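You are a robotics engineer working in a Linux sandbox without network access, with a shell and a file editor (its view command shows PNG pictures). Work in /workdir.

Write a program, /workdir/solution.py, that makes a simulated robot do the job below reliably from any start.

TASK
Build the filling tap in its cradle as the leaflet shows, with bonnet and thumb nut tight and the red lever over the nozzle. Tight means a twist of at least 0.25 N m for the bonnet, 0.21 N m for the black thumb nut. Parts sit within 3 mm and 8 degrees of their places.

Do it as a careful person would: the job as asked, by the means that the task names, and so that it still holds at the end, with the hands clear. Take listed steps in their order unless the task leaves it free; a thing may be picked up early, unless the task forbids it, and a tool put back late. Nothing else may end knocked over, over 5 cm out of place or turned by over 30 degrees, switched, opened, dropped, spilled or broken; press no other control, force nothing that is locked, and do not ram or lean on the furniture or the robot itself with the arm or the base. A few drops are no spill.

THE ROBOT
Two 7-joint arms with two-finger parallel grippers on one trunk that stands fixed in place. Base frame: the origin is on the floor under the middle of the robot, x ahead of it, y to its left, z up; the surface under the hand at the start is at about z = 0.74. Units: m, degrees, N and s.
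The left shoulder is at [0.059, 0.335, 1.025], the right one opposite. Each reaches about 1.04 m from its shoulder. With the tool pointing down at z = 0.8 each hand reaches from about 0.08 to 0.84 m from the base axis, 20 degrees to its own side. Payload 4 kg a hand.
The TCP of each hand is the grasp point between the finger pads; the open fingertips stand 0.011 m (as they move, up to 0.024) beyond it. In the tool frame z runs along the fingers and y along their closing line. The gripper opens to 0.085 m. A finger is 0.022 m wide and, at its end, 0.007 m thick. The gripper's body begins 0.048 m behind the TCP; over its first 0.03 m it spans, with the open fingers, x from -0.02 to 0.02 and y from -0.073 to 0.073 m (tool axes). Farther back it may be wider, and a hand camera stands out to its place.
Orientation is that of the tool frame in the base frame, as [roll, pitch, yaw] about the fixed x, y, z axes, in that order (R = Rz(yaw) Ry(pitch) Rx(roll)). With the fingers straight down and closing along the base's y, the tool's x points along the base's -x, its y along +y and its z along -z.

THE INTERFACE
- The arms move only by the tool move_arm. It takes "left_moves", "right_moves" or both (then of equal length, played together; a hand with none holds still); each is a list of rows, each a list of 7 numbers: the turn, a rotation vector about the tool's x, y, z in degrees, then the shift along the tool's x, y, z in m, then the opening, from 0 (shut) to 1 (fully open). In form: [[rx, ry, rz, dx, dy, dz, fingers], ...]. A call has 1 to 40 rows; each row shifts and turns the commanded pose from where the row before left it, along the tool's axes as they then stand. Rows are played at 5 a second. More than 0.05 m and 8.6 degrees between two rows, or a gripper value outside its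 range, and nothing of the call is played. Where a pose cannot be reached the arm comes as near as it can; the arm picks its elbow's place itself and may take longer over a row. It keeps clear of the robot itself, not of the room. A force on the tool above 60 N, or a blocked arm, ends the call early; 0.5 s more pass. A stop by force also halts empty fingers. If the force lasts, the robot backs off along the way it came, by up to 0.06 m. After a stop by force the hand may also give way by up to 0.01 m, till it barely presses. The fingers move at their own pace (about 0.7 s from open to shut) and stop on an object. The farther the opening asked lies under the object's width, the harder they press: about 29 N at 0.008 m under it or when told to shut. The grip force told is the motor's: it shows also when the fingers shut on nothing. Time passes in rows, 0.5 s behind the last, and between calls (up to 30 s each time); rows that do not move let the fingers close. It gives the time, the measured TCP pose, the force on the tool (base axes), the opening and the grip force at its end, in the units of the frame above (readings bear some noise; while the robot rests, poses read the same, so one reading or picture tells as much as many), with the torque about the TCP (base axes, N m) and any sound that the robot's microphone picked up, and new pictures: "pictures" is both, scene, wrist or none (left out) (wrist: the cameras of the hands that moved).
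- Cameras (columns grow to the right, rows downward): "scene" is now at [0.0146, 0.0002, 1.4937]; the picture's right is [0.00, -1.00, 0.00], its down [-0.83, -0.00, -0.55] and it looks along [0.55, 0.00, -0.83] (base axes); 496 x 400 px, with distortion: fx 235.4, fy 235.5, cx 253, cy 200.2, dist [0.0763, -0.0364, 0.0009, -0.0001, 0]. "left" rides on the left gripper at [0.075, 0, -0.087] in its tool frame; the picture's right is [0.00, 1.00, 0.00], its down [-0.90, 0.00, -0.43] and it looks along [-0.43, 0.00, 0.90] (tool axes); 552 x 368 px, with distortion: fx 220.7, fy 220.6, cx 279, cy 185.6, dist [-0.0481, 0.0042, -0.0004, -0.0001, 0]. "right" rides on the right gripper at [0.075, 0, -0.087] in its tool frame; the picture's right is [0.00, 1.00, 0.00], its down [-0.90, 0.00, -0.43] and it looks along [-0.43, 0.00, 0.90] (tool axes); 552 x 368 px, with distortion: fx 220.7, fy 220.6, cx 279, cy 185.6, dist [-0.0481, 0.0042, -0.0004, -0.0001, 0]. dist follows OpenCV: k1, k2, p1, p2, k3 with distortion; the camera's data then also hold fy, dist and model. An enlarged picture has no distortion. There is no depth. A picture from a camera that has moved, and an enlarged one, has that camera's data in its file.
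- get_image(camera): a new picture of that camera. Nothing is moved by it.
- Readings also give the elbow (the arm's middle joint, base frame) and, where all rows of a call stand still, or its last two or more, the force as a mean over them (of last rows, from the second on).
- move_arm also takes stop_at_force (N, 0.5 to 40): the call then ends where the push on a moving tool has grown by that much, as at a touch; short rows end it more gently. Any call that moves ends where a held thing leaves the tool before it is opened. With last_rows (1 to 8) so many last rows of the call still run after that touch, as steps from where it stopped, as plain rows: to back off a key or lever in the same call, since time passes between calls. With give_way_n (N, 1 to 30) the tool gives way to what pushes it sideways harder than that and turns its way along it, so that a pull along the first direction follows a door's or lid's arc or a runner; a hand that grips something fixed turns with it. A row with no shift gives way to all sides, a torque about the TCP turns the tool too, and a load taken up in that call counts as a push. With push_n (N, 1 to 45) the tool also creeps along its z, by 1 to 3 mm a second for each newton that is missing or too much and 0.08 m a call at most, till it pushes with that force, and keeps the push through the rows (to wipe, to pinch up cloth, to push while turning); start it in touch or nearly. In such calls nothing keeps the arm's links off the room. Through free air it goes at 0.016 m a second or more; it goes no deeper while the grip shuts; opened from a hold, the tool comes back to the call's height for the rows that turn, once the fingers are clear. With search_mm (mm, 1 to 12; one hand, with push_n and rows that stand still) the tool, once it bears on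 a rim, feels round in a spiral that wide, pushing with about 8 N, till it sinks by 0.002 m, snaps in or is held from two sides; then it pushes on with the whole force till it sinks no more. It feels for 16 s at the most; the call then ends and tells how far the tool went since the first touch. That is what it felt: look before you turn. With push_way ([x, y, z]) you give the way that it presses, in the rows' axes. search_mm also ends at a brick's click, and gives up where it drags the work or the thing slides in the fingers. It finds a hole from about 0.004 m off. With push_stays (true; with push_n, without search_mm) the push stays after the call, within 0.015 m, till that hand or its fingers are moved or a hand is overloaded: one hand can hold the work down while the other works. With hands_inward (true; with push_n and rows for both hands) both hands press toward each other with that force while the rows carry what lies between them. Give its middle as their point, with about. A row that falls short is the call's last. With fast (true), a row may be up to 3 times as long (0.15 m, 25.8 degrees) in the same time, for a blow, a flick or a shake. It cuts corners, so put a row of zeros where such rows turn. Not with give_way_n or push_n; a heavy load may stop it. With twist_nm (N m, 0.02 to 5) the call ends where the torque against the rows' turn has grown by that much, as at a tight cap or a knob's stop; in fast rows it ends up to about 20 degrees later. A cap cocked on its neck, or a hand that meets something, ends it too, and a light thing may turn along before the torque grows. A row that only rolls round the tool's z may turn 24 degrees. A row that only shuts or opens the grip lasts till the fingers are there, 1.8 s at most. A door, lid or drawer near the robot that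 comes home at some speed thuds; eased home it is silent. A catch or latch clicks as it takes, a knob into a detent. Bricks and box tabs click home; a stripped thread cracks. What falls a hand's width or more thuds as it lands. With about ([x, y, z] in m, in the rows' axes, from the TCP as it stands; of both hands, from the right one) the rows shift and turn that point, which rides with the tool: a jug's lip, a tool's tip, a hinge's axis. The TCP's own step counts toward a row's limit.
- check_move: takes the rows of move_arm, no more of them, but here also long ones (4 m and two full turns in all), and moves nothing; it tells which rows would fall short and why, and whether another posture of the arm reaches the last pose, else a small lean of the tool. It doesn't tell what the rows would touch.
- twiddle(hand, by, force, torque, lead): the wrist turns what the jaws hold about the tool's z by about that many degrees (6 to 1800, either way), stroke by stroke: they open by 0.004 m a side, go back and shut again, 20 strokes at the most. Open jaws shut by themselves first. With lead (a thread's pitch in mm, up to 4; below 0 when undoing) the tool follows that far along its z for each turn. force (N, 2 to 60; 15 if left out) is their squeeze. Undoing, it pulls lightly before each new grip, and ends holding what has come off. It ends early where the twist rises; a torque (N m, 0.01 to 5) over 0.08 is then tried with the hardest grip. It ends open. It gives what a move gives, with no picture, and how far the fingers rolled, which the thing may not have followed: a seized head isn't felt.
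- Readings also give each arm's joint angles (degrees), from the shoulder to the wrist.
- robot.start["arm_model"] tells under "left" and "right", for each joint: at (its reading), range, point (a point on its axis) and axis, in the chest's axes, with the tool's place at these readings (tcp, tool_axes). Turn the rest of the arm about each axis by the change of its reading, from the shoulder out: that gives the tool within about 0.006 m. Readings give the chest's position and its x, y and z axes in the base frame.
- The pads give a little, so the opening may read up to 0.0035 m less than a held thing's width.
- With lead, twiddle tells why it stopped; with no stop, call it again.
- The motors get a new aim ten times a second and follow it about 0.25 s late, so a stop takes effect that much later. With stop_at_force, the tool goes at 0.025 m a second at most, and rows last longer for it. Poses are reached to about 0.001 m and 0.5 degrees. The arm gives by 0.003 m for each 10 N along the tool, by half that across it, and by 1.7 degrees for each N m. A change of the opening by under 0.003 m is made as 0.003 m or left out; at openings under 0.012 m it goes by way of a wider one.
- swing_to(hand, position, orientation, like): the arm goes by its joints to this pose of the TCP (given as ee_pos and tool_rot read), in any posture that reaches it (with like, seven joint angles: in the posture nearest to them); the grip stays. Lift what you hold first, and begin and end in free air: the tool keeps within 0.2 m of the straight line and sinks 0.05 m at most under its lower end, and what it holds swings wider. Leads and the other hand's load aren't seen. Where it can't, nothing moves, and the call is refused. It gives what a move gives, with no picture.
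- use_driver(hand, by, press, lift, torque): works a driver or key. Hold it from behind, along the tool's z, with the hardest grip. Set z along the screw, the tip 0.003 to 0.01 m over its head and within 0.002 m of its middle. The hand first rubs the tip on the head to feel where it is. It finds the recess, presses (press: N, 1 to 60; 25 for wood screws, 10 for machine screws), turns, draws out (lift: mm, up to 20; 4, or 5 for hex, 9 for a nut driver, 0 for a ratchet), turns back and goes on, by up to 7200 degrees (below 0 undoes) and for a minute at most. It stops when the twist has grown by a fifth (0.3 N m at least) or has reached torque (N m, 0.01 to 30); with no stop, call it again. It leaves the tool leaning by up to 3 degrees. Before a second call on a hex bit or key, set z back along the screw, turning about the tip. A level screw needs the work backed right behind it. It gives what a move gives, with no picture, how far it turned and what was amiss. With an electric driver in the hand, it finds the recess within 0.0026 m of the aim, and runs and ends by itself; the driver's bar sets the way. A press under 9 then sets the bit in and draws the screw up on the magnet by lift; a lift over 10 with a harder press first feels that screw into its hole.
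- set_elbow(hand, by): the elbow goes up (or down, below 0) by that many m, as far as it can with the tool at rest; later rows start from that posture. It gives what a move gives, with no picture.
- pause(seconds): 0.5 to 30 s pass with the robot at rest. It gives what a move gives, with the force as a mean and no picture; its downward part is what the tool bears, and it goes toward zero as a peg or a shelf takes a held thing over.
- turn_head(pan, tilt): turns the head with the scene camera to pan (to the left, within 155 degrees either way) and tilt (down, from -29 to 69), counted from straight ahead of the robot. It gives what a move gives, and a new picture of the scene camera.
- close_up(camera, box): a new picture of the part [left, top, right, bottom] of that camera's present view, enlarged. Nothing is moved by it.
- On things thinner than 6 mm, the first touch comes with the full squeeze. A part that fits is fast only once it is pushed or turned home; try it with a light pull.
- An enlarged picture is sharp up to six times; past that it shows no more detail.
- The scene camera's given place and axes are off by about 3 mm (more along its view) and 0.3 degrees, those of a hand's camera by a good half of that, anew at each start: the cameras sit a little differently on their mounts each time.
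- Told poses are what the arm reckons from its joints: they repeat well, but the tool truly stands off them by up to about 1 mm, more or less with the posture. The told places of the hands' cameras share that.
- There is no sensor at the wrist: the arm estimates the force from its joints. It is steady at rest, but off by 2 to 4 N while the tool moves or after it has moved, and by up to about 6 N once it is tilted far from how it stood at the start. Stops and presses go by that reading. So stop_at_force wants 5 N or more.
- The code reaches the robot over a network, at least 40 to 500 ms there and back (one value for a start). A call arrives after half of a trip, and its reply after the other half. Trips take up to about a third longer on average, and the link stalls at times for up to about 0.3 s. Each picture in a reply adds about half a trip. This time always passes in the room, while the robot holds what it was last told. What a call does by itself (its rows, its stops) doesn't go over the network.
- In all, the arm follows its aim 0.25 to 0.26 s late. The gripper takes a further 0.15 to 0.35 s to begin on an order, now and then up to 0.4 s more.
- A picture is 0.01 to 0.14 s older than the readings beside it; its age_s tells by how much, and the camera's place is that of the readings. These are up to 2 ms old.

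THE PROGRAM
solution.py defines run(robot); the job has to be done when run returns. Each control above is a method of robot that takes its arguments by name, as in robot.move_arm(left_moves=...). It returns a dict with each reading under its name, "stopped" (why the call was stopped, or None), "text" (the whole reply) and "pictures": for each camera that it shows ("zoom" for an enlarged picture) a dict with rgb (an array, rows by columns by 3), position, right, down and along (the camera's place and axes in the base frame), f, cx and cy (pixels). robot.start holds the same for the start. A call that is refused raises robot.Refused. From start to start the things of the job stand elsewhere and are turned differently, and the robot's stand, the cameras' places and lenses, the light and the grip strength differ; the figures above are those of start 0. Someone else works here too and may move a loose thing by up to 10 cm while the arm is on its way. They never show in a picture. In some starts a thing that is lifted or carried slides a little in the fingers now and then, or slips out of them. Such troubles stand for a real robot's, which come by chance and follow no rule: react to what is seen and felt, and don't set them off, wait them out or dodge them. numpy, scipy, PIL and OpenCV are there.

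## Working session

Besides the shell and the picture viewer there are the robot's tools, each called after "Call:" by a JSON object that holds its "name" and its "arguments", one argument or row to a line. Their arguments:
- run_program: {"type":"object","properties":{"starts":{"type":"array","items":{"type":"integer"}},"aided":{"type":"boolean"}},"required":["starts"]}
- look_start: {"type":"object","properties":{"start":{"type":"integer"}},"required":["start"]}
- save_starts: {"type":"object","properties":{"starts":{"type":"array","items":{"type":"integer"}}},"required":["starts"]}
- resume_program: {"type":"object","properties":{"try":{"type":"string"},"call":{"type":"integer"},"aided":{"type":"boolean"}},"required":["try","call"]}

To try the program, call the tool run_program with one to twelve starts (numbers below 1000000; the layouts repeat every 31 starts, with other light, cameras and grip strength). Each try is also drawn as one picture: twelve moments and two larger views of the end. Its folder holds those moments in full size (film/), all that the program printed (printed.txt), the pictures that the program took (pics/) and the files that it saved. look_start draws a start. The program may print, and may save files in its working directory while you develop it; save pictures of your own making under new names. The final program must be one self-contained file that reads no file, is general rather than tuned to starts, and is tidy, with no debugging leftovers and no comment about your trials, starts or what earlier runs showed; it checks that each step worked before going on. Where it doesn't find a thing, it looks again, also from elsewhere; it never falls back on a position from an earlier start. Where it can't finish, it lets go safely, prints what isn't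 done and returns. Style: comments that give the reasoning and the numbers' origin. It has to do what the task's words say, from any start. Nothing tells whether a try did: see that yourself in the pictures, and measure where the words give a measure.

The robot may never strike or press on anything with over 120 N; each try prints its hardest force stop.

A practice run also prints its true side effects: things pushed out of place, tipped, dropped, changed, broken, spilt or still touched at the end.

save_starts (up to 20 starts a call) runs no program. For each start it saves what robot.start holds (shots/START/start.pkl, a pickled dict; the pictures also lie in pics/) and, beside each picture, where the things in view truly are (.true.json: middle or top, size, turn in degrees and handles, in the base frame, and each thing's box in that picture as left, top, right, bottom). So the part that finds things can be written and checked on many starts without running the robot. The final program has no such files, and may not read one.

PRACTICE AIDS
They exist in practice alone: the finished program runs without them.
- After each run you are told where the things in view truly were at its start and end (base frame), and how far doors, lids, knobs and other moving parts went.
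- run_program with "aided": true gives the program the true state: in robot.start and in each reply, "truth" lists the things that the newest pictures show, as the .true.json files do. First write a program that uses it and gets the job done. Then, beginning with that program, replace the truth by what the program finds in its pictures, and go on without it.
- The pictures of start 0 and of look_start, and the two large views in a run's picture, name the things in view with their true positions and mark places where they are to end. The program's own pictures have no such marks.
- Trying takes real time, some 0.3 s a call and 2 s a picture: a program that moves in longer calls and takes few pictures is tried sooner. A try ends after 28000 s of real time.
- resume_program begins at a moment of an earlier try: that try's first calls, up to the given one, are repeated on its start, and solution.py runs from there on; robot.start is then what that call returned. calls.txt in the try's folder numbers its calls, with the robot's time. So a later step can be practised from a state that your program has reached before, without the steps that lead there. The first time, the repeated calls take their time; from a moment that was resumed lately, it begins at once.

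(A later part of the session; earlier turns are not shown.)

```bash
cd /workdir && cat dev/gather.py && cat dev/vt.py
```

```text
import pickle, time
np.set_printoptions(precision=2,suppress=True,linewidth=200)
class Spy:
    def __init__(s,r): s.r=r;s.truth={};s.last=r.start;s.note(r.start)
    def note(s,rep):
        s.last=rep;k=0
        for t in rep.get('truth',[]) or []:
            n=t['name']
            if n=='seat ring': n+='%d'%round(t['centre'][1]*100)
            s.truth[n]=t
    def __getattr__(s,n):
        a=getattr(s.r,n)
        if not callable(a) or n=='Refused': return a
        def f(**k):
            rep=a(**k);s.note(rep);return rep
        return f
def run(robot):
    t0=time.time();R=Spy(robot);data=[]
    arms={s:Arm(R,s) for s in('left','right')}
    def keep(tag,pic,A=None):
        data.append(dict(tag=tag,pic=pic,tool=None if A is None else A.pose.copy(),gap=None if A is None else A.gap,side=A and A.side))
    def park(A):
        sg=np.sign(A.shoulder[1]);return pose(340,sg*420,1030,sg*15)@DOWN
    for A in arms.values(): A.swing(park(A));print(A.side,A.joints,A.posture(A.pose),R.last['clock'])
    rep=R.turn_head(pan=0,tilt=48);lens=rep['pictures']['scene'];keep('scene',lens)
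    c=np.array(R.truth['valve casting']['centre'])*1000;site=pose(c[0],c[1]+16.5,750,-90)
    keep('board',close_up(R,'scene',lens,camera_pose(lens),carry(site,np.array([[15,0,0.]]))[0],300))
    for X in(-170,15,200): keep('scene%d'%X,close_up(R,'scene',lens,camera_pose(lens),carry(site,np.array([[X,0,0.]]))[0],150))
    print('leaflet',[t for n,t in R.truth.items() if 'leaf' in n])
    parts={n:np.array(t['centre'])*1000 for n,t in R.truth.items() if n.startswith(('seat','ball','bonnet','stem','gland','lever','red l','black'))}
    def lookpose(A,p,h,d=70):
        g=pose(*p,h)@DOWN@pose(-20,0,-d)
        for i in range(60):
            if norm(A.stretch(g))<A.reach-3: break
            ax=unit(np.cross(p-A.shoulder,[0,0,1]));g=turned(pose(*p,h)@DOWN,ax*(i+1))@pose(-20,0,-d)
        return g
    def travel(A,g):
        z=max(750+140,g[2,3]);a=raised(A.pose,max(0,z-A.pose[2,3]));b=raised(g,z-g[2,3])
        path=A.line(A.pose,a)+A.line(a,b)+A.line(b,g)
        ok=A.follow(path);tu,sh=difference(A.pose,g);print('  go',ok,A.stopped,tu,sh,A.joints,A.posture(A.pose)[6].round(),R.last['clock'])
    for A in arms.values():
        rim=carry(site,np.array([[0,0,57.4]]))[0];az=A.outward(rim)
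        for dh in(100,0,-100):
            travel(A,lookpose(A,rim,az+dh,50));keep('rim',A.look(rim,50).picture,A)
        g=A.within_reach(pose(*rim,0)@DOWN@pose(z=-fingertip(60)));lean=180-tilt_of(g)
        g=pose(*rim,az)@DOWN@pose(pitch=lean+2*(lean>0))@pose(z=-fingertip(60));A.opening=60
        travel(A,raised(g,12))
        for k in range(2):
            ok=A.feel(raised(g,-6),8);low=carry(A.pose,hand_points(A.gap))[:,2].min();print('touch',A.side,ok,lean,low,A.force,A.gap)
            A.move(raised(g,10))
        A.opening=85
        for n,p in parts.items():
            if min(arms.values(),key=lambda B:norm(p-B.shoulder)) is not A: continue
            print(n);az=A.outward(p)
            far=inv(site)@[*p,1]
            for h in ([az+70,az-70] if n=='ball stem' else [az-100*np.sign(az) if far[1]>50 else az]):
                travel(A,lookpose(A,p,h,90 if n=='ball stem' else 75));keep(n,A.look(p,dict(ball=55,bonn=45,red=60).get(n[:4].strip(),28)).picture,A)
        travel(A,park(A))
    pickle.dump(dict(data=data,truth=R.truth,site=site),open('gather.pkl','wb'));print('real',time.time()-t0,time.strftime('%T'),R.last['clock'])
import sys,pickle,glob,time,re
from PIL import Image,ImageDraw
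exec(''.join(open(f).read() for f in sorted(glob.glob('/workdir/src/[1-4]*.py'))))
np.set_printoptions(precision=2,suppress=True,linewidth=200)
def load(g='runs/*/gather.pkl'): return {f.split('/')[1][4:]:pickle.load(open(f,'rb')) for f in sorted(glob.glob(g))}
def view(d,err=None):
    if d['tool'] is None: return View(d['pic'],0 if err is None else err)
    f=union([block(*r) for r in hand_boxes(d['gap'])[:8]])
    return View(d['pic'],0 if err is None else d['tool'][:3,:3]@err,[placed(f,d['tool'])])
def draw(v,items,txt='',k=1):
    im=Image.fromarray(v.rgb.astype(np.uint8)).resize(tuple(v.size*k),Image.BICUBIC);D=ImageDraw.Draw(im)
    for sh,w in items:
        e=v.outline(sh,w)
        if not len(e): continue
        a=v.agreement(e,w[None],1.5)[0]
        for p,s in zip((v.pixels(carry(w,e[:,:3]))+.5)*k-.5,a): D.ellipse([p[0]-.6,p[1]-.6,p[0]+.6,p[1]+.6],fill=(0,255,255) if s>.3 else (255,0,255))
    D.text((3,3),txt,fill=(255,255,0));return im
def mont(ims,cols,f='/tmp/m.png'):
    w=max(i.width for i in ims);h=max(i.height for i in ims);m=Image.new('RGB',(w*cols,h*((len(ims)+cols-1)//cols)))
    for k,i in enumerate(ims): m.paste(i,(w*(k%cols),h*(k//cols)))
    m.save(f)
def ortho(v,frame,xs,ys,res=.15,step=10):
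    a=np.arange(xs[0],xs[1],res);b=np.arange(ys[1],ys[0],-res);X,Y=np.meshgrid(a,b)
    P=carry(frame,np.stack([X,Y,0*X],-1));im=Image.fromarray(np.clip(v.sample(v.rgb,v.pixels(P))*1.4,0,255).astype(np.uint8));D=ImageDraw.Draw(im,'RGBA')
    for x in np.arange(np.ceil(xs[0]/step)*step,xs[1],step): D.line([(x-xs[0])/res,0,(x-xs[0])/res,im.height],fill=(255,255,0,70));D.text(((x-xs[0])/res+2,2),'%d'%x,fill=(255,255,0))
    for y in np.arange(np.ceil(ys[0]/step)*step,ys[1],step): D.line([0,(ys[1]-y)/res,im.width,(ys[1]-y)/res],fill=(255,255,0,70));D.text((2,(ys[1]-y)/res),'%d'%y,fill=(255,255,0))
    return im
```

```bash
cd /workdir && cat dev/t_scan.py dev/mkcal.py dev/show.py dev/mont.py lay.py dev/xlib.py; for i in 10 11 12 13 14 15 16 17; do echo "--- e$i"; cat dev/e$i.py; done
```

```text
exec(open('dev/vt.py').read())
G=load();names=['seat ring','seat ring','ball stem','bonnet gasket','bonnet','stem packing','gland collar','red lever','lever washer','black thumb nut']
for n in list(G)[int(sys.argv[1])::2]:
    g=G[n];site=g['site'];parts=make_parts();ims=[]
    vs=[view(d) for d in g['data'] if d['tag'] in('scene-170','scene200')]
    for v in vs: v.screens=[placed(f[2],site) for f in FIXTURES]
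    out=[]
    for p,nm in list(zip(parts,names))[1:]:
        t=time.time();res=[]
        def allowed(pts,rest):
            q=carry(inv(site),pts);on=(q[:,0]>-260)&(q[:,0]<290)&(abs(q[:,1]+10)<145);return (q[:,1]<150)&(on if rest[2,3]-p.foot>745 else ~on)
        for v in vs:
            rests=np.vstack([site@pose(z=z)@p.stances() for z in(TABLE,RACK*p.racked)]);got=[]
            for w in scan(v,p.shape,rests,allowed):
                if sum(norm(w[:3,3]-u[:3,3])<8 for u in got)>=2: continue
                got.append(w)
                if len(v.outline(p.shape,w))<.5*len(v.own_outline(p.shape,w)): continue
                w,s=fit([v],p.shape,w,(3,3,0,12*(p.period>0),0,0));res.append((s,v.coloured(p.shape,w),w))
                if len(got)>=6: break
        tr=[t_ for k,t_ in g['truth'].items() if k.rstrip('0123456789')==nm]
        def err(w):
            c=carry(w,np.array([[56*(nm=='red lever'),0,0.]]))[0];return min(norm(c[:2]-np.array(t_['centre'][:2])*1000) for t_ in tr) if tr else 999
        good=[r for r in res if err(r[2])<15];bad=[r for r in res if err(r[2])>=15]
        gb=max(good,key=lambda r:r[0]) if good else None;bb=max(bad,key=lambda r:r[0]) if bad else None
        out.append('%s %s|%s %.1fs'%(nm.split()[-1],'%.2f,%.1f e%.0f'%(gb[0],gb[1],err(gb[2]))+(' y%d'%wrap(yaw_of(gb[2])-tr[0]['yaw'],p.period) if p.period else '') if gb else '--','%.2f,%.1f'%bb[:2] if bb else '-',time.time()-t))
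    print(n[-2:],'; '.join(out),flush=True)
exec(open('dev/vt.py').read())
G=load();cal={}
for n,g in G.items():
  for side in('left','right'):
    ds=[d for d in g['data'] if d['tag']=='rim' and d['side']==side];A=[];b=[];S=[];Y=[]
    for d in ds:
        v=view(d);w,s=fit([v],CASTING,g['site'],(6,6,7,2,0,0));S.append(s);Y.append(yaw_of(w))
        A.append(np.c_[np.eye(3),-d['tool'][:3,:3]]);b.append(w[:3,3])
    A.append([[0,0,10,0,0,0]]);b.append([7500.]);A=np.vstack(A);b=np.concatenate(b)
    x=np.linalg.lstsq(A,b,rcond=None)[0];print(n,side,x[:2]-g['site'][:2,3],x[3:],abs(A@x-b).max().round(2),np.array(S),np.array(Y))
    cal[n,side]=x
pickle.dump(cal,open('dev/cal.pkl','wb'))
import sys,pickle,glob,re,numpy as np
from PIL import Image,ImageDraw
# show.py COLS tagregex pkl-globs
cols=int(sys.argv[1]);ims=[]
for a in sys.argv[3:]:
    for f in sorted(glob.glob(a)):
        for d in pickle.load(open(f,'rb'))['data']:
            if re.search(sys.argv[2],d['tag']): ims.append((f.split('/')[1][4:]+' '+d['tag'],Image.fromarray(d['pic']['rgb'])))
w=max(i.width for _,i in ims);h=max(i.height for _,i in ims)
m=Image.new('RGB',(w*cols,h*((len(ims)+cols-1)//cols)))
for k,(t,i) in enumerate(ims):
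    m.paste(i,(w*(k%cols),h*(k//cols)));ImageDraw.Draw(m).text((w*(k%cols)+3,h*(k//cols)+3),t,fill=(255,255,0))
m.save('/tmp/m.png');print(m.size)
import sys,glob
from PIL import Image,ImageDraw
cols=int(sys.argv[1]);fs=[]
for a in sys.argv[2:]: fs+=sorted(glob.glob(a))
ims=[Image.open(f) for f in fs]
w=max(i.width for i in ims);h=max(i.height for i in ims)
m=Image.new('RGB',(w*cols,h*((len(ims)+cols-1)//cols)))
for k,(i,f) in enumerate(zip(ims,fs)):
    m.paste(i,(w*(k%cols),h*(k//cols)));ImageDraw.Draw(m).text((w*(k%cols)+3,h*(k//cols)+3),f.split('/')[-1],fill=(255,255,0))
m.save('/tmp/m.png');print(m.size)
import json,sys,numpy as np,glob,pickle
for s in sys.argv[1:]:
    th={}
    for c in('scene','left','right'):
        for t in json.load(open(f'shots/{s}/pics/000_{c}.true.json'))['things']:
            th[(t['name'],tuple(t['centre']))]=t
    th=list(th.values())
    bs=[t for t in th if t['name']=='valve casting']
    if not bs: print(s,[t['name'] for t in th]);continue
    b=bs[0]
    a=np.radians(b['yaw']);R=np.array([[np.cos(a),-np.sin(a)],[np.sin(a),np.cos(a)]])
    st=pickle.load(open(f'shots/{s}/start.pkl','rb'))
    print('start',s,'casting',b['centre'],b['yaw'],b['size'],b['foot_top_z'],'chest',st['chest position'],st['head pan, tilt'],st['left_ee_pos'],st['right_ee_pos'])
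    for t in sorted(th,key=lambda t:t['name']):
        if t is b: continue
        d=R.T@(np.array(t['centre'][:2])-b['centre'][:2])
        print('   %-16s'%t['name'],np.round(d*1000),round((t['yaw']-b['yaw']+180)%360-180),t['tilt'],np.round(np.array(t['size'])*1000),np.round((np.array(t['foot_top_z'])-b['foot_top_z'][0])*1000))
import numpy as np, pickle, cv2, time
from scipy.spatial.transform import Rotation as Rot
from PIL import Image
np.set_printoptions(precision=4,suppress=True,linewidth=200)
DOWN=np.array([[-1.,0,0],[0,1,0],[0,0,-1]])
def Rz(a): return Rot.from_euler('z',a,degrees=True).as_matrix()
def Ry(a): return Rot.from_euler('y',a,degrees=True).as_matrix()
def Rx(a): return Rot.from_euler('x',a,degrees=True).as_matrix()
def down(yaw=0,tilt=0): return Rz(yaw)@Ry(tilt)@DOWN
CAMP=np.array([.075,0,-.087]); CAMA=np.array([-.4334,0,.9012])
class Arm:
    def __init__(s,robot,h):
        s.r=robot;s.h=h;s.upd(robot.start);s.g=min(1,s.gap/.085);s.cp=s.p.copy();s.cR=s.R.copy()
    def upd(s,r):
        s.last=r
        s.p=np.array(r[s.h+'_ee_pos']);s.R=Rot.from_euler('xyz',r[s.h+'_tool_rot'],degrees=True).as_matrix()
        s.gap=r[s.h+'_finger_gap'];s.F=np.array(r[s.h+'_force']);s.M=np.array(r[s.h+'_moment'])
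    def show(s,tag=''):
        r=s.last
        print(tag,s.h,'t',r['clock'],'p',s.p,'rot',r[s.h+'_tool_rot'],'gap',s.gap,r[s.h+'_grip_force'],'F',s.F,'M',s.M,'stop',r['stopped'],'J',r[s.h+'_joint angles'])
    def sync(s): s.cp=s.p.copy();s.cR=s.R.copy()
    def rows(s,p,R,g,step=.04,ang=8):
        rv=Rot.from_matrix(s.cR.T@R).as_rotvec(degrees=True)
        n=max(1,int(np.ceil(max(np.linalg.norm(p-s.cp)/step,np.linalg.norm(rv)/ang))))
        out=[];Rc=s.cR;d=(p-s.cp)/n;dR=Rot.from_rotvec(rv/n,degrees=True).as_matrix()
        for i in range(n):
            out.append([*map(float,rv/n),*map(float,Rc.T@d),float(g)]);Rc=Rc@dR
        return out
    def go(s,p=None,R=None,gap=None,step=.04,ang=8,wait=0,**kw):
        p=s.cp if p is None else np.array(p,float);R=s.cR if R is None else R
        if gap is not None: s.g=float(np.clip(gap/.085,0,1))
        rows=s.rows(p,R,s.g,step,ang)+[[0,0,0,0,0,0,s.g]]*wait
        for i in range(0,len(rows),40):
            r=s.r.move_arm(**{s.h+'_moves':rows[i:i+40]},**kw);s.upd(r)
            if r['stopped']: break
        s.cp=p.copy();s.cR=R.copy()
        if r['stopped'] or 'push_n' in kw or np.linalg.norm(s.p-s.cp)>.004 or Rot.from_matrix(s.R.T@s.cR).magnitude()>.03: print('  (resync)',r['text'][:300].split('clock')[0]);s.sync()
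        return r
    def camat(s,target,dist,yaw=0,tilt=0):
        R=down(yaw,tilt); c=np.array(target)-R@CAMA*dist
        return c-R@CAMP,R
    def zoom(s,target,half,name):
        R=s.R; c=s.p+R@CAMP
        v=np.array(target)-c; z=v@(R@CAMA); x=v@(R@[0,1,0]); y=v@(R@[-.9012,0,-.4334])
        u=279+220.7*x/z; w=185.6+220.7*y/z; h=max(220.7*half/z,368/12)
        b=[u-h*1.5,w-h,u+h*1.5,w+h]
        b=[max(0,b[0]),max(0,b[1]),min(551,b[2]),min(367,b[3])]
        r=s.r.close_up(camera=s.h,box=[int(round(x)) for x in b]);save(r,name);return r
def save(r,name):
    for k,p in r['pictures'].items():
        Image.fromarray(p['rgb']).save(f'x_{name}_{k}.png'); pickle.dump(dict(p,truth=r.get('truth')),open(f'x_{name}_{k}.pkl','wb'))
def T(r,name,i=0): return [t for t in r['truth'] if t['name']==name][i]
class Kin:
    def __init__(s,st,h):
        m=st['arm_model'][h];A=np.array(st['chest axes']).T;c=np.array(st['chest position'])
        s.at=np.array(m['at']);s.pt=np.array(m['point'])@A.T+c;s.ax=np.array(m['axis'])@A.T
        s.ax/=np.linalg.norm(s.ax,axis=1)[:,None]
        s.p=np.array(st[h+'_ee_pos']);s.R=Rot.from_euler('xyz',st[h+'_tool_rot'],degrees=True).as_matrix();s.lim=np.array(m['range'])
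    def fk(s,q):
        R=np.eye(3);t=np.zeros(3);pts=[];axs=[]
        for a,p,d in zip(s.ax,s.pt,np.radians(q-s.at)):
            pts.append(R@p+t);axs.append(R@a);Q=cv2.Rodrigues(a*d)[0];t=t+R@(p-Q@p);R=R@Q
        return R@s.p+t,R@s.R,np.array(pts),np.array(axs)
    def ik(s,p,R,j7=0):
        v=p-s.pt[1];az=np.degrees(np.arctan2(v[1],v[0]))
        q=np.array([az*s.ax[0][2],45,0,70,0,65,j7],float);fr=[0,1,3,4,5,6]
        for it in range(60):
            pc,Rc,pts,axs=s.fk(q);e=np.r_[p-pc,.3*Rot.from_matrix(R@Rc.T).as_rotvec()]
            if np.linalg.norm(e)<1e-4: break
            J=np.hstack([np.cross(axs,pc-pts),.3*axs])[fr].T
            d=np.degrees(np.linalg.solve(J.T@J+1e-4*np.eye(6),J.T@e));q[fr]+=d*min(1,25/abs(d).max());q[3]=max(q[3],2)
        q[6]=(q[6]+180)%360-180
        return q,np.linalg.norm(e)
def rpy(R): return [float(x) for x in Rot.from_matrix(R).as_euler('xyz',degrees=True)]
def swing(A,K,p,R):
    q,e=K.ik(np.array(p),R);print('swing',q,e)
    A.upd(A.r.swing_to(hand=A.h,position=[float(x) for x in p],orientation=rpy(R),like=[float(x) for x in q]));A.sync();A.show('swung');print(A.last['text'][:200].split('clock')[0],A.last[A.h+'_elbow'])
def fine(A,p,R,n=4,verbose=True,tol=.00015):
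    p=np.array(p,float);A.go(p,R,step=.02,wait=1)
    for i in range(n):
        e=p-A.p;r=Rot.from_matrix(R@A.R.T).as_rotvec(degrees=True)
        if verbose: print('   err',e*1000,r)
        if np.linalg.norm(e)<tol and np.linalg.norm(r)<.15: break
        A.go(A.cp+e,Rot.from_rotvec(r,degrees=True).as_matrix()@A.cR,wait=1)
    return A
def txt(r): return r['text'].split('clock')[0]+' | '+r['text'].split('head pan')[-1][20:200]
def tr(r,*names):
    for t in r.get('truth',[]):
        if t['name'] in names: print('   T',t['name'],t['centre'],t.get('yaw'),t.get('tilt'),t.get('foot_top_z'))
def tip(g): return .0102+np.sqrt(.05705**2-(g/2-.005)**2)-.043
def H(h): return down(h-180)
--- e10
def run(robot):
    A=Arm(robot,'right');s=robot.start
    C=np.array([.6614,-.0347]);B=.75
    r=A.go(gap=0,wait=1);A.show('grip')
    A.upd(robot.pause(seconds=.5));A.show('p')
    for k in range(30):
        r=robot.move_arm(right_moves=[[0,0,2,0,0,0,0],[0]*7]);A.upd(r)
        print(k,r['right_tool_rot'],A.M,A.F,A.gap,r['stopped'],r.get('sound'),r['text'].split('head pan')[1][20:100])
        if k%3==2: r=A.zoom([*C,.82],.05,f'a{k}');tr(r,'bonnet','valve casting','bonnet gasket')
        if abs(A.M[2])>1.3: break
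    r=A.go(gap=.06,wait=2);A.show('open')
--- e11
def run(robot):
    A=Arm(robot,'right');s=robot.start
    C=np.array([.6614,-.0342]);B=.75
    A.go([*C,.90],H(0),gap=.085,wait=3)
    r=A.zoom([*C,.83],.04,'a0')
    for nm,P,w,zt,zend in (('stem packing',[.513,.053],.0195,.004,.0675),('gland collar',[.623,.099],.0256,.002,.0775)):
        P=np.array(P)
        A.go([*P,.90],H(0),gap=w+.02)
        A.go([*P,.80],H(0))
        fine(A,[*P,B+zt+tip(w)],H(0),n=1)
        r=A.zoom([*P,.755],.03,nm[:3]+'0');tr(r,nm)
        r=A.go(gap=0,wait=1);A.show('grip')
        A.go([*P,.90],step=.02);A.show('lift')
        fine(A,[*C,B+.109+zt+tip(w)],H(0),n=2)
        r=A.zoom([*C,.86],.03,nm[:3]+'1');tr(r,nm,'ball stem')
        r=A.go([*C,B+max(zend+zt,.076)+tip(w)],step=.003,stop_at_force=7);A.show('down');print(txt(r))
        r=A.zoom([*C,.835],.03,nm[:3]+'2');tr(r,nm,'ball stem')
        r=A.go(gap=w+.015,wait=2);A.show('open')
        A.go([*C,.90])
        r=A.zoom([*C,.835],.03,nm[:3]+'3');tr(r,nm,'ball stem')
--- e12
def run(robot):
    A=Arm(robot,'right');s=robot.start
    C=np.array([.6611,-.0339]);B=.75
    P=np.array([.561,-.137]);w=.022;zt=.010
    A.go([*P,.90],H(90),gap=w+.02)
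    A.go([P[0],P[1]-.05,.84],H(90))
    r=A.zoom([P[0],P[1]-.05,.765],.06,'l0');tr(r,'red lever')
    A.go([*P,.82],H(90))
    r=A.zoom([*P,.765],.03,'l1');tr(r,'red lever')
    fine(A,[*P,B+zt+tip(w)],H(90),n=1)
    r=A.go(gap=0,wait=1);A.show('grip')
    r=A.zoom([*P,.765],.03,'l2');tr(r,'red lever')
    A.go([*P,.90],step=.02);A.show('lift')
    fine(A,[*C,B+.109+.002+tip(w)],H(93),n=2)
    r=A.zoom([*C,.86],.03,'l3');tr(r,'red lever','ball stem')
    r=A.go([*C,B+.085+.002+tip(w)],step=.002,stop_at_force=7);A.show('down');print(txt(r))
    r=A.zoom([*C,.84],.03,'l4');tr(r,'red lever','ball stem')
    r=A.go(gap=w+.015,wait=2);A.show('open')
    A.go([*C,.90])
    r=A.zoom([*C,.84],.03,'l5');tr(r,'red lever','ball stem')
    r=A.zoom([C[0],C[1]-.04,.84],.07,'l6')
    nm,P,w,zt='lever washer',np.array([.561,-.075]),.0215,.007
    A.go([*P,.90],H(90),gap=w+.02)
    A.go([*P,.80])
    fine(A,[*P,B+zt+tip(w)],H(90),n=1)
    r=A.zoom([*P,.76],.03,nm[:3]+'0');tr(r,nm)
    r=A.go(gap=0,wait=1);A.show('grip')
    A.go([*P,.90],step=.02);A.show('lift')
    fine(A,[*C,B+.109+tip(w)],H(90),n=2)
    r=A.zoom([*C,.86],.03,nm[:3]+'1');tr(r,nm,'ball stem')
    r=A.go([*C,B+.096+tip(w)],step=.003,stop_at_force=7);A.show('down');print(txt(r))
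    r=A.zoom([*C,.845],.03,nm[:3]+'2');tr(r,nm,'ball stem')
    r=A.go(gap=w+.015,wait=2);A.show('open')
    A.go([*C,.90])
    r=A.zoom([*C,.845],.03,nm[:3]+'3');tr(r,nm,'ball stem','red lever')
--- e13
def run(robot):
    A=Arm(robot,'right');s=robot.start
    C=np.array([.6611,-.0339]);B=.75
    P=np.array([.561,-.137]);w=.022;zt=.010
    A.g=0
    A.show('above')
    for k in range(4):
        r=robot.move_arm(right_moves=[[0]*7]*5,push_n=10);A.upd(r);A.show('push');print(txt(r),'bottom',(A.p[2]-B-.002-tip(w))*1000)
        r=A.zoom([*C,.85],.03,f'l3{k}');tr(r,'red lever','ball stem')
    rows=[[0,0,a,0,0,0,0] for a in (1.5,1.5,-1.5,-1.5,-1.5,-1.5,1.5,1.5)]
    r=robot.move_arm(right_moves=rows,push_n=10);A.upd(r);A.show('wig');print(txt(r),'bottom',(A.p[2]-B-.002-tip(w))*1000)
    r=A.zoom([*C,.84],.03,'l4');tr(r,'red lever','ball stem')
    A.sync()
    r=A.go(gap=w+.015,wait=2);A.show('open')
    A.go([*C,.90])
    r=A.zoom([*C,.84],.03,'l5');tr(r,'red lever','ball stem')
    r=A.zoom([C[0],C[1]-.04,.84],.07,'l6')
--- e14
def run(robot):
    A=Arm(robot,'right');s=robot.start
    C=np.array([.6612,-.0346]);B=.75
    nm,P,w,zt='lever washer',np.array([.561,-.075]),.0215,.007
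    A.go([*P,.90],H(90),gap=w+.02)
    A.go([*P,.80])
    fine(A,[*P,B+zt+tip(w)],H(90),n=1)
    r=A.go(gap=0,wait=1);A.show('grip')
    A.go([*P,.90],step=.02);A.show('lift')
    fine(A,[*C,B+.109+tip(w)],H(90),n=2)
    r=A.zoom([*C,.86],.03,nm[:3]+'1');tr(r,nm,'ball stem')
    r=A.go([*C,B+.097+tip(w)],step=.003,stop_at_force=7);A.show('down');print(txt(r))
    r=A.zoom([*C,.845],.03,nm[:3]+'2');tr(r,nm,'ball stem')
    r=A.go(gap=w+.015,wait=2);A.show('open')
    A.go([*C,.90])
    r=A.zoom([*C,.845],.03,nm[:3]+'3');tr(r,nm,'ball stem','red lever')
    nm,P,w,zt='black thumb nut',np.array([.736,-.079]),.030,.003
    A.go([*P,.90],H(-90),gap=w+.015)
    A.go([*P,.83])
    r=A.zoom([*P,.76],.03,'nut0');tr(r,nm)
    A.go([*P,.90],H(0))
    A.go([*P,.83])
    fine(A,[*P,B+zt+tip(w)],H(0),n=1)
    r=A.go(gap=0,wait=1);A.show('grip')
    A.go([*P,.895],step=.02);A.show('lift')
    fine(A,[*C,B+.109+zt+tip(w)],H(0),n=2)
    r=A.zoom([*C,.86],.03,'nut1');tr(r,nm,'ball stem')
    r=robot.move_arm(right_moves=[[0]*7]*8,push_n=7);A.upd(r);A.show('push');print(txt(r),'bottom',(A.p[2]-B-zt-tip(w))*1000)
    r=A.zoom([*C,.86],.03,'nut2');tr(r,nm,'ball stem')
    for k in range(5):
        r=robot.twiddle(hand='right',by=1500,force=15,torque=.35,lead=1.25);A.upd(r);A.show('tw');print(txt(r))
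        st=r['stopped']
        r=A.zoom([*C,.85],.04,f'nut3{k}');tr(r,nm,'ball stem','red lever','lever washer')
        if st: break
--- e15
def run(robot):
    A=Arm(robot,'right');s=robot.start
    C=np.array([.6612,-.0346]);B=.75
    nm,P,w,zt='black thumb nut',np.array([.736,-.079]),.030,.003
    A.go([*P,.90],H(0),gap=w+.015)
    A.go([*P,.83])
    fine(A,[*P,B+zt+tip(w)],H(0),n=1)
    r=A.go(gap=0,wait=1);A.show('grip')
    A.go([*P,.895],step=.02);A.show('lift')
    fine(A,[*C,B+.109+zt+tip(w)],H(0),n=2)
    r=A.zoom([*C,.86],.03,'nut1');tr(r,nm,'ball stem')
    r=robot.move_arm(right_moves=[[0]*7]*8,push_n=7);A.upd(r);A.show('push');print(txt(r),'bottom',(A.p[2]-B-zt-tip(w))*1000)
    r=A.zoom([*C,.86],.03,'nut2');tr(r,nm,'ball stem')
    for k in range(5):
        r=robot.twiddle(hand='right',by=1500,force=15,torque=.35,lead=1.25);A.upd(r);A.show('tw');print(txt(r))
        st=r['stopped']
        r=A.zoom([*C,.85],.04,f'nut3{k}');tr(r,nm,'ball stem','red lever','lever washer')
        if st: break
--- e16
def run(robot):
    A=Arm(robot,'right');s=robot.start
    C=np.array([.6614,-.0347]);B=.75
    r=A.go(gap=0,wait=1);A.show('grip')
    for k in range(15):
        r=robot.move_arm(right_moves=[[0,0,2 if k<6 else 6,0,0,0,0],[0]*7]);A.upd(r)
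        print(k,r['right_tool_rot'],A.M,A.F,A.gap,r['stopped'],r.get('sound'),r['text'].split('head pan')[1][20:100])
        if k%3==2: r=A.zoom([*C,.85],.05,f'a{k}');tr(r,'black thumb nut','valve casting','red lever','ball stem')
    r=A.go(gap=.05,wait=2);A.show('open')
    r=A.zoom([*C,.85],.05,f'b');tr(r,'black thumb nut','valve casting','red lever','ball stem')
--- e17
def T4(r):
    d={t['name']:t for t in r['truth']}
    print('    ',[(n,d[n]['yaw'],d[n]['tilt'],d[n]['centre']) for n in ('black thumb nut','ball stem','red lever','valve casting') if n in d])
def run(robot):
    A=Arm(robot,'right');s=robot.start
    C=np.array([.6614,-.0347]);B=.75
    r=A.go(gap=0,wait=1);A.show('grip')
    r=robot.move_arm(right_moves=[[0,0,5,0,0,0,0]]*10+[[0]*7]);A.upd(r);A.show('turned')
    T4(robot.get_image(camera='right'))
    A.sync();r=A.go(gap=.045,wait=2);A.show('open')
    T4(robot.get_image(camera='right'))
    r=A.go(gap=0,wait=1);A.show('grip')
    for k in range(6):
        r=robot.move_arm(right_moves=[[0,0,-1.5,0,0,0,0],[0]*7],pictures='wrist');A.upd(r)
        print(k,r['right_tool_rot'],A.M,A.F,A.gap,r['stopped']);T4(r)
    A.sync();r=A.go(gap=.045,wait=2);A.show('open')
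    T4(robot.get_image(camera='right'))
    r=A.go(gap=0,wait=1);A.show('grip')
    for k in range(6):
        r=robot.move_arm(right_moves=[[0,0,1.5,0,0,0,0],[0]*7],pictures='wrist');A.upd(r)
        print(k,r['right_tool_rot'],A.M,A.F,A.gap,r['stopped']);T4(r)
```

View /workdir/start0/pics/000_scene.png

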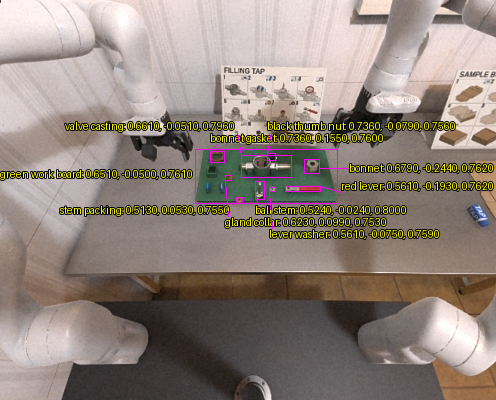

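```bash
cd /workdir && ls runs runs/022_start0 runs/023* | head -80; for i in 0 1 2 3 4 5 6 7 8 9 10 11; do python3 lay.py $i; done 2>&1 | head -220
```

```text
runs:
002_start0
003_start1
004_start0
005_start9
006_start0
007_start0
008_start0
009_start0
010_start0
011_start0
012_start0
013_start0
014_start0
015_start0
016_start0
017_start0
018_start0
019_start0
020_start0
021_start0
022_start32
022_start35
022_start37
022_start39
023_start31
023_start33
023_start34
023_start36
023_start38
023_start40
023_start41
023_start42

runs/023_start31:
calls.txt
film
film.png
gather.pkl
log.txt
pics
printed.txt
solution.py

runs/023_start33:
calls.txt
film
film.png
gather.pkl
log.txt
pics
printed.txt
solution.py

runs/023_start34:
calls.txt
film
film.png
gather.pkl
log.txt
pics
printed.txt
solution.py

runs/023_start36:
calls.txt
film
film.png
gather.pkl
log.txt
pics
printed.txt
solution.py

runs/023_start38:
calls.txt
film
film.png
gather.pkl
log.txt
start 0 casting [0.661, -0.051, 0.796] -90.0 [0.198, 0.07, 0.093] [0.75, 0.843] chest [-0.0001, 0.0001, 1.0247] [0.2, 56.4] [0.4894, 0.2359, 1.0089] [0.4765, -0.2611, 1.0738]
   ball stem        [ -27. -137.] -64 0 [ 27.  34. 101.] [  0. 101.]
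   black thumb nut  [28. 75.] -146 0 [30. 30. 13.] [ 0. 13.]
   bonnet           [193.  18.] -25 0 [60. 60. 25.] [ 0. 25.]
   bonnet gasket    [-206.   75.] 0 0 [60. 60.  4.] [ 8. 12.]
   gland collar     [-150.  -38.] 6 0 [26. 26.  7.] [0. 7.]
   green work board [ -1. -10.] 0 0 [540. 280.  42.] [-10.  32.]
   lever washer     [  24. -100.] 0 0 [22. 22.  3.] [ 8. 11.]
   red lever        [ 142. -100.] 0 0 [134.  22.   8.] [ 8. 16.]
   seat ring        [-226.  -94.] 0 3 [ 5. 32. 32.] [-1. 33.]
   seat ring        [-171.  -94.] 0 3 [ 5. 32. 32.] [-1. 33.]
   stem packing     [-104. -148.] 102 0 [20. 20. 10.] [ 0. 10.]
1 ['seat ring', 'seat ring', 'ball stem', 'bonnet gasket', 'stem packing', 'gland collar', 'lever washer', 'red lever', 'bonnet', 'black thumb nut', 'blue water sample', 'brown sample box left side', 'brown sample box left front ear', 'brown sample box left back ear', 'brown sample box left lid wing', 'brown sample box']
start 2 casting [0.711, 0.049, 0.796] -90.0 [0.198, 0.07, 0.093] [0.75, 0.843] chest [0.0, 0.0, 1.0247] [0.5, 48.5] [0.4683, 0.3463, 1.095] [0.5119, -0.1817, 1.0065]
   ball stem        [-167.  -47.] 86 0 [ 27.  34. 101.] [  0. 101.]
   black thumb nut  [134. -18.] 12 0 [30. 30. 13.] [ 0. 13.]
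   bonnet           [121.  96.] 87 0 [60. 60. 25.] [ 0. 25.]
   bonnet gasket    [-206.   75.] 0 0 [60. 60.  4.] [ 8. 12.]
   gland collar     [ -82. -147.] -41 0 [26. 26.  7.] [0. 7.]
   green work board [ -1. -10.] 0 0 [540. 280.  42.] [-10.  32.]
   lever washer     [  24. -100.] 0 0 [22. 22.  3.] [ 8. 11.]
   red lever        [ 142. -100.] 0 0 [134.  22.   8.] [ 8. 16.]
   seat ring        [-226.  -94.] 0 3 [ 5. 32. 32.] [-1. 33.]
   seat ring        [-171.  -94.] 0 3 [ 5. 32. 32.] [-1. 33.]
   stem packing     [ -23. -144.] 27 0 [20. 20. 10.] [ 0. 10.]
start 3 casting [0.661, 0.049, 0.796] -90.0 [0.198, 0.07, 0.093] [0.75, 0.843] chest [-0.0001, 0.0, 1.0247] [4.1, 49.7] [0.4774, 0.4064, 1.0641] [0.5371, -0.0826, 1.0117]
   ball stem        [-269.  -66.] -22 0 [ 27.  34. 101.] [  0. 101.]
   black thumb nut  [-17.  72.] -175 0 [30. 30. 13.] [ 0. 13.]
   bonnet           [ 77. 102.] 67 0 [60. 60. 25.] [ 0. 25.]
   bonnet gasket    [-206.   75.] 0 0 [60. 60.  4.] [ 8. 12.]
   gland collar     [ -54. -142.] 1 0 [26. 26.  7.] [0. 7.]
   green work board [ -1. -10.] 0 0 [540. 280.  42.] [-10.  32.]
   lever washer     [  24. -100.] 0 0 [22. 22.  3.] [ 8. 11.]
   red lever        [ 142. -100.] 0 0 [134.  22.   8.] [ 8. 16.]
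   seat ring        [-226.  -94.] 0 3 [ 5. 32. 32.] [-1. 33.]
   seat ring        [-171.  -94.] 0 3 [ 5. 32. 32.] [-1. 33.]
   stem packing     [-129. -103.] 131 0 [20. 20. 10.] [ 0. 10.]
   tap leaflet      [ 22. 265.] 1 0 [420. 193. 265.] [-10. 255.]
start 4 casting [0.611, 0.049, 0.796] -90.0 [0.198, 0.07, 0.093] [0.75, 0.843] chest [-0.0001, 0.0001, 1.0249] [8.8, 48.6] [0.5128, 0.3663, 1.0344] [0.449, -0.0988, 1.0936]
   ball stem        [-153.  -43.] 174 0 [ 27.  34. 101.] [  0. 101.]
   black thumb nut  [204. -15.] 0 0 [30. 30. 13.] [ 0. 13.]
   bonnet           [199. 108.] 78 0 [60. 60. 25.] [ 0. 25.]
   bonnet gasket    [-206.   75.] 0 0 [60. 60.  4.] [ 8. 12.]
   gland collar     [ -0. -67.] 167 0 [26. 26.  7.] [0. 7.]
   green work board [ -1. -10.] 0 0 [540. 280.  42.] [-10.  32.]
   lever washer     [  24. -100.] 0 0 [22. 22.  3.] [ 8. 11.]
   red lever        [ 142. -100.] 0 0 [134.  22.   8.] [ 8. 16.]
   seat ring        [-226.  -94.] 0 3 [ 5. 32. 32.] [-1. 33.]
   seat ring        [-171.  -94.] 0 3 [ 5. 32. 32.] [-1. 33.]
   stem packing     [ -79. -141.] -92 0 [20. 20. 10.] [ 0. 10.]
start 5 casting [0.661, -0.051, 0.796] -90.0 [0.198, 0.07, 0.093] [0.75, 0.843] chest [0.0001, -0.0001, 1.0249] [-9.2, 49.4] [0.462, 0.2863, 1.0272] [0.4272, -0.1691, 1.0664]
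   ball stem        [-113. -145.] -103 0 [ 27.  34. 101.] [  0. 101.]
   black thumb nut  [-43. 100.] 119 0 [30. 30. 13.] [ 0. 13.]
   bonnet           [42. 89.] 5 0 [60. 60. 25.] [ 0. 25.]
   bonnet gasket    [-206.   75.] 0 0 [60. 60.  4.] [ 8. 12.]
   gland collar     [   1. -132.] 39 0 [26. 26.  7.] [0. 7.]
   green work board [ -1. -10.] 0 0 [540. 280.  42.] [-10.  32.]
   lever washer     [  24. -100.] 0 0 [22. 22.  3.] [ 8. 11.]
   red lever        [ 142. -100.] 0 0 [134.  22.   8.] [ 8. 16.]
   seat ring        [-226.  -94.] 0 3 [ 5. 32. 32.] [-1. 33.]
   seat ring        [-171.  -94.] 0 3 [ 5. 32. 32.] [-1. 33.]
   stem packing     [-258.  -51.] 36 0 [20. 20. 10.] [ 0. 10.]
start 6 casting [0.661, 0.049, 0.796] -90.0 [0.198, 0.07, 0.093] [0.75, 0.843] chest [-0.0002, 0.0001, 1.0248] [6.3, 50.4] [0.5176, 0.3445, 1.0252] [0.4497, -0.0959, 1.1028]
   ball stem        [-216.  -15.] 0 0 [ 27.  34. 101.] [  0. 101.]
   black thumb nut  [184.  80.] -38 0 [30. 30. 13.] [ 0. 13.]
   bonnet           [78. 98.] 164 0 [60. 60. 25.] [ 0. 25.]
   bonnet gasket    [-206.   75.] 0 0 [60. 60.  4.] [ 8. 12.]
   gland collar     [-13. -64.] 20 0 [26. 26.  7.] [0. 7.]
   green work board [ -1. -10.] 0 0 [540. 280.  42.] [-10.  32.]
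   lever washer     [  24. -100.] 0 0 [22. 22.  3.] [ 8. 11.]
   red lever        [ 142. -100.] 0 0 [134.  22.   8.] [ 8. 16.]
   seat ring        [-226.  -94.] 0 3 [ 5. 32. 32.] [-1. 33.]
   seat ring        [-171.  -94.] 0 3 [ 5. 32. 32.] [-1. 33.]
   stem packing     [  89. -146.] 30 0 [20. 20. 10.] [ 0. 10.]
start 7 casting [0.711, -0.051, 0.796] -90.0 [0.198, 0.07, 0.093] [0.75, 0.843] chest [0.0001, 0.0001, 1.0248] [-1.3, 49.6] [0.4313, 0.1605, 1.0834] [0.5128, -0.1797, 1.0208]
   ball stem        [-48. -95.] 69 0 [ 27.  34. 101.] [  0. 101.]
   black thumb nut  [ 86. 110.] -28 0 [30. 30. 13.] [ 0. 13.]
   bonnet           [160.  22.] 105 0 [60. 60. 25.] [ 0. 25.]
   bonnet gasket    [-206.   75.] 0 0 [60. 60.  4.] [ 8. 12.]
   gland collar     [ -23. -148.] -138 0 [26. 26.  7.] [0. 7.]
   green work board [ -1. -10.] 0 0 [540. 280.  42.] [-10.  32.]
   lever washer     [  24. -100.] 0 0 [22. 22.  3.] [ 8. 11.]
   red lever        [ 142. -100.] 0 0 [134.  22.   8.] [ 8. 16.]
   seat ring        [-226.  -94.] 0 3 [ 5. 32. 32.] [-1. 33.]
   seat ring        [-171.  -94.] 0 3 [ 5. 32. 32.] [-1. 33.]
   stem packing     [-262.   59.] 65 0 [20. 20. 10.] [ 0. 10.]
start 8 casting [0.611, -0.051, 0.796] -90.0 [0.198, 0.07, 0.093] [0.75, 0.843] chest [0.0001, 0.0001, 1.0249] [-6.4, 52.4] [0.5084, 0.1928, 1.0186] [0.495, -0.225, 1.0212]
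   ball stem        [-119.  -80.] -136 0 [ 27.  34. 101.] [  0. 101.]
   black thumb nut  [146.  39.] -49 0 [30. 30. 13.] [ 0. 13.]
   bonnet           [ 64. 111.] -104 0 [60. 60. 25.] [ 0. 25.]
   bonnet gasket    [-206.   75.] 0 0 [60. 60.  4.] [ 8. 12.]
   gland collar     [  14. -143.] -23 0 [26. 26.  7.] [0. 7.]
   green work board [ -1. -10.] 0 0 [540. 280.  42.] [-10.  32.]
   lever washer     [  24. -100.] 0 0 [22. 22.  3.] [ 8. 11.]
   red lever        [ 142. -100.] 0 0 [134.  22.   8.] [ 8. 16.]
   seat ring        [-226.  -94.] 0 3 [ 5. 32. 32.] [-1. 33.]
   seat ring        [-171.  -94.] 0 3 [ 5. 32. 32.] [-1. 33.]
   stem packing     [-198.  -57.] 164 0 [20. 20. 10.] [ 0. 10.]
start 9 casting [0.611, -0.051, 0.796] -90.0 [0.198, 0.07, 0.093] [0.75, 0.843] chest [0.0001, 0.0001, 1.0247] [2.0, 52.1] [0.4209, 0.1836, 1.0992] [0.4296, -0.1641, 1.0787]
   ball stem        [-250.  -39.] 36 0 [ 27.  34. 101.] [  0. 101.]
   black thumb nut  [136.  -3.] 12 0 [30. 30. 13.] [ 0. 13.]
   bonnet           [ 78. 100.] 126 0 [60. 60. 25.] [ 0. 25.]
   bonnet gasket    [-206.   75.] 0 0 [60. 60.  4.] [ 8. 12.]
   gland collar     [ -46. -134.] -74 0 [26. 26.  7.] [0. 7.]
   green work board [ -1. -10.] 0 0 [540. 280.  42.] [-10.  32.]
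   lever washer     [  24. -100.] 0 0 [22. 22.  3.] [ 8. 11.]
   red lever        [ 142. -100.] 0 0 [134.  22.   8.] [ 8. 16.]
   seat ring        [-226.  -94.] 0 3 [ 5. 32. 32.] [-1. 33.]
   seat ring        [-171.  -94.] 0 3 [ 5. 32. 32.] [-1. 33.]
   stem packing     [-131. -142.] -85 0 [20. 20. 10.] [ 0. 10.]
start 10 casting [0.611, -0.051, 0.796] -90.0 [0.198, 0.07, 0.093] [0.75, 0.843] chest [-0.0, 0.0, 1.0248] [-4.9, 51.0] [0.4792, 0.2567, 1.051] [0.4126, -0.2012, 1.0842]
   ball stem        [-216.  -15.] 0 0 [ 27.  34. 101.] [  0. 101.]
   black thumb nut  [207.  11.] 6 0 [30. 30. 13.] [ 0. 13.]
   bonnet           [102.  91.] 149 0 [60. 60. 25.] [ 0. 25.]
   bonnet gasket    [-206.   75.] 0 0 [60. 60.  4.] [ 8. 12.]
   gland collar     [177. -59.] 135 0 [26. 26.  7.] [0. 7.]
   green work board [ -1. -10.] 0 0 [540. 280.  42.] [-10.  32.]
   lever washer     [  24. -100.] 0 0 [22. 22.  3.] [ 8. 11.]
   red lever        [ 142. -100.] 0 0 [134.  22.   8.] [ 8. 16.]
   seat ring        [-226.  -94.] 0 3 [ 5. 32. 32.] [-1. 33.]
   seat ring        [-171.  -94.] 0 3 [ 5. 32. 32.] [-1. 33.]
   stem packing     [-76. -81.] 96 0 [20. 20. 10.] [ 0. 10.]
start 11 casting [0.661, 0.049, 0.796] -90.0 [0.198, 0.07, 0.093] [0.75, 0.843] chest [-0.0001, 0.0002, 1.0245] [9.8, 50.7] [0.4681, 0.276, 1.0924] [0.4464, -0.1096, 1.0987]
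   ball stem        [-29. -89.] 171 0 [ 27.  34. 101.] [  0. 101.]
   black thumb nut  [-100.  103.] -36 0 [30. 30. 13.] [ 0. 13.]
   bonnet           [127.  88.] 172 0 [60. 60. 25.] [ 0. 25.]
   bonnet gasket    [-206.   75.] 0 0 [60. 60.  4.] [ 8. 12.]
   gland collar     [-267.   50.] -88 0 [26. 26.  7.] [0. 7.]
   green work board [ -1. -10.] 0 0 [540. 280.  42.] [-10.  32.]
   lever washer     [  24. -100.] 0 0 [22. 22.  3.] [ 8. 11.]
   red lever        [ 142. -100.] 0 0 [134.  22.   8.] [ 8. 16.]
   seat ring        [-226.  -94.] 0 3 [ 5. 32. 32.] [-1. 33.]
   seat ring        [-171.  -94.] 0 3 [ 5. 32. 32.] [-1. 33.]
   stem packing     [ 111. -143.] -159 0 [20. 20. 10.] [ 0. 10.]ls: cannot access 'runs/022_start0': No such file or directory
```

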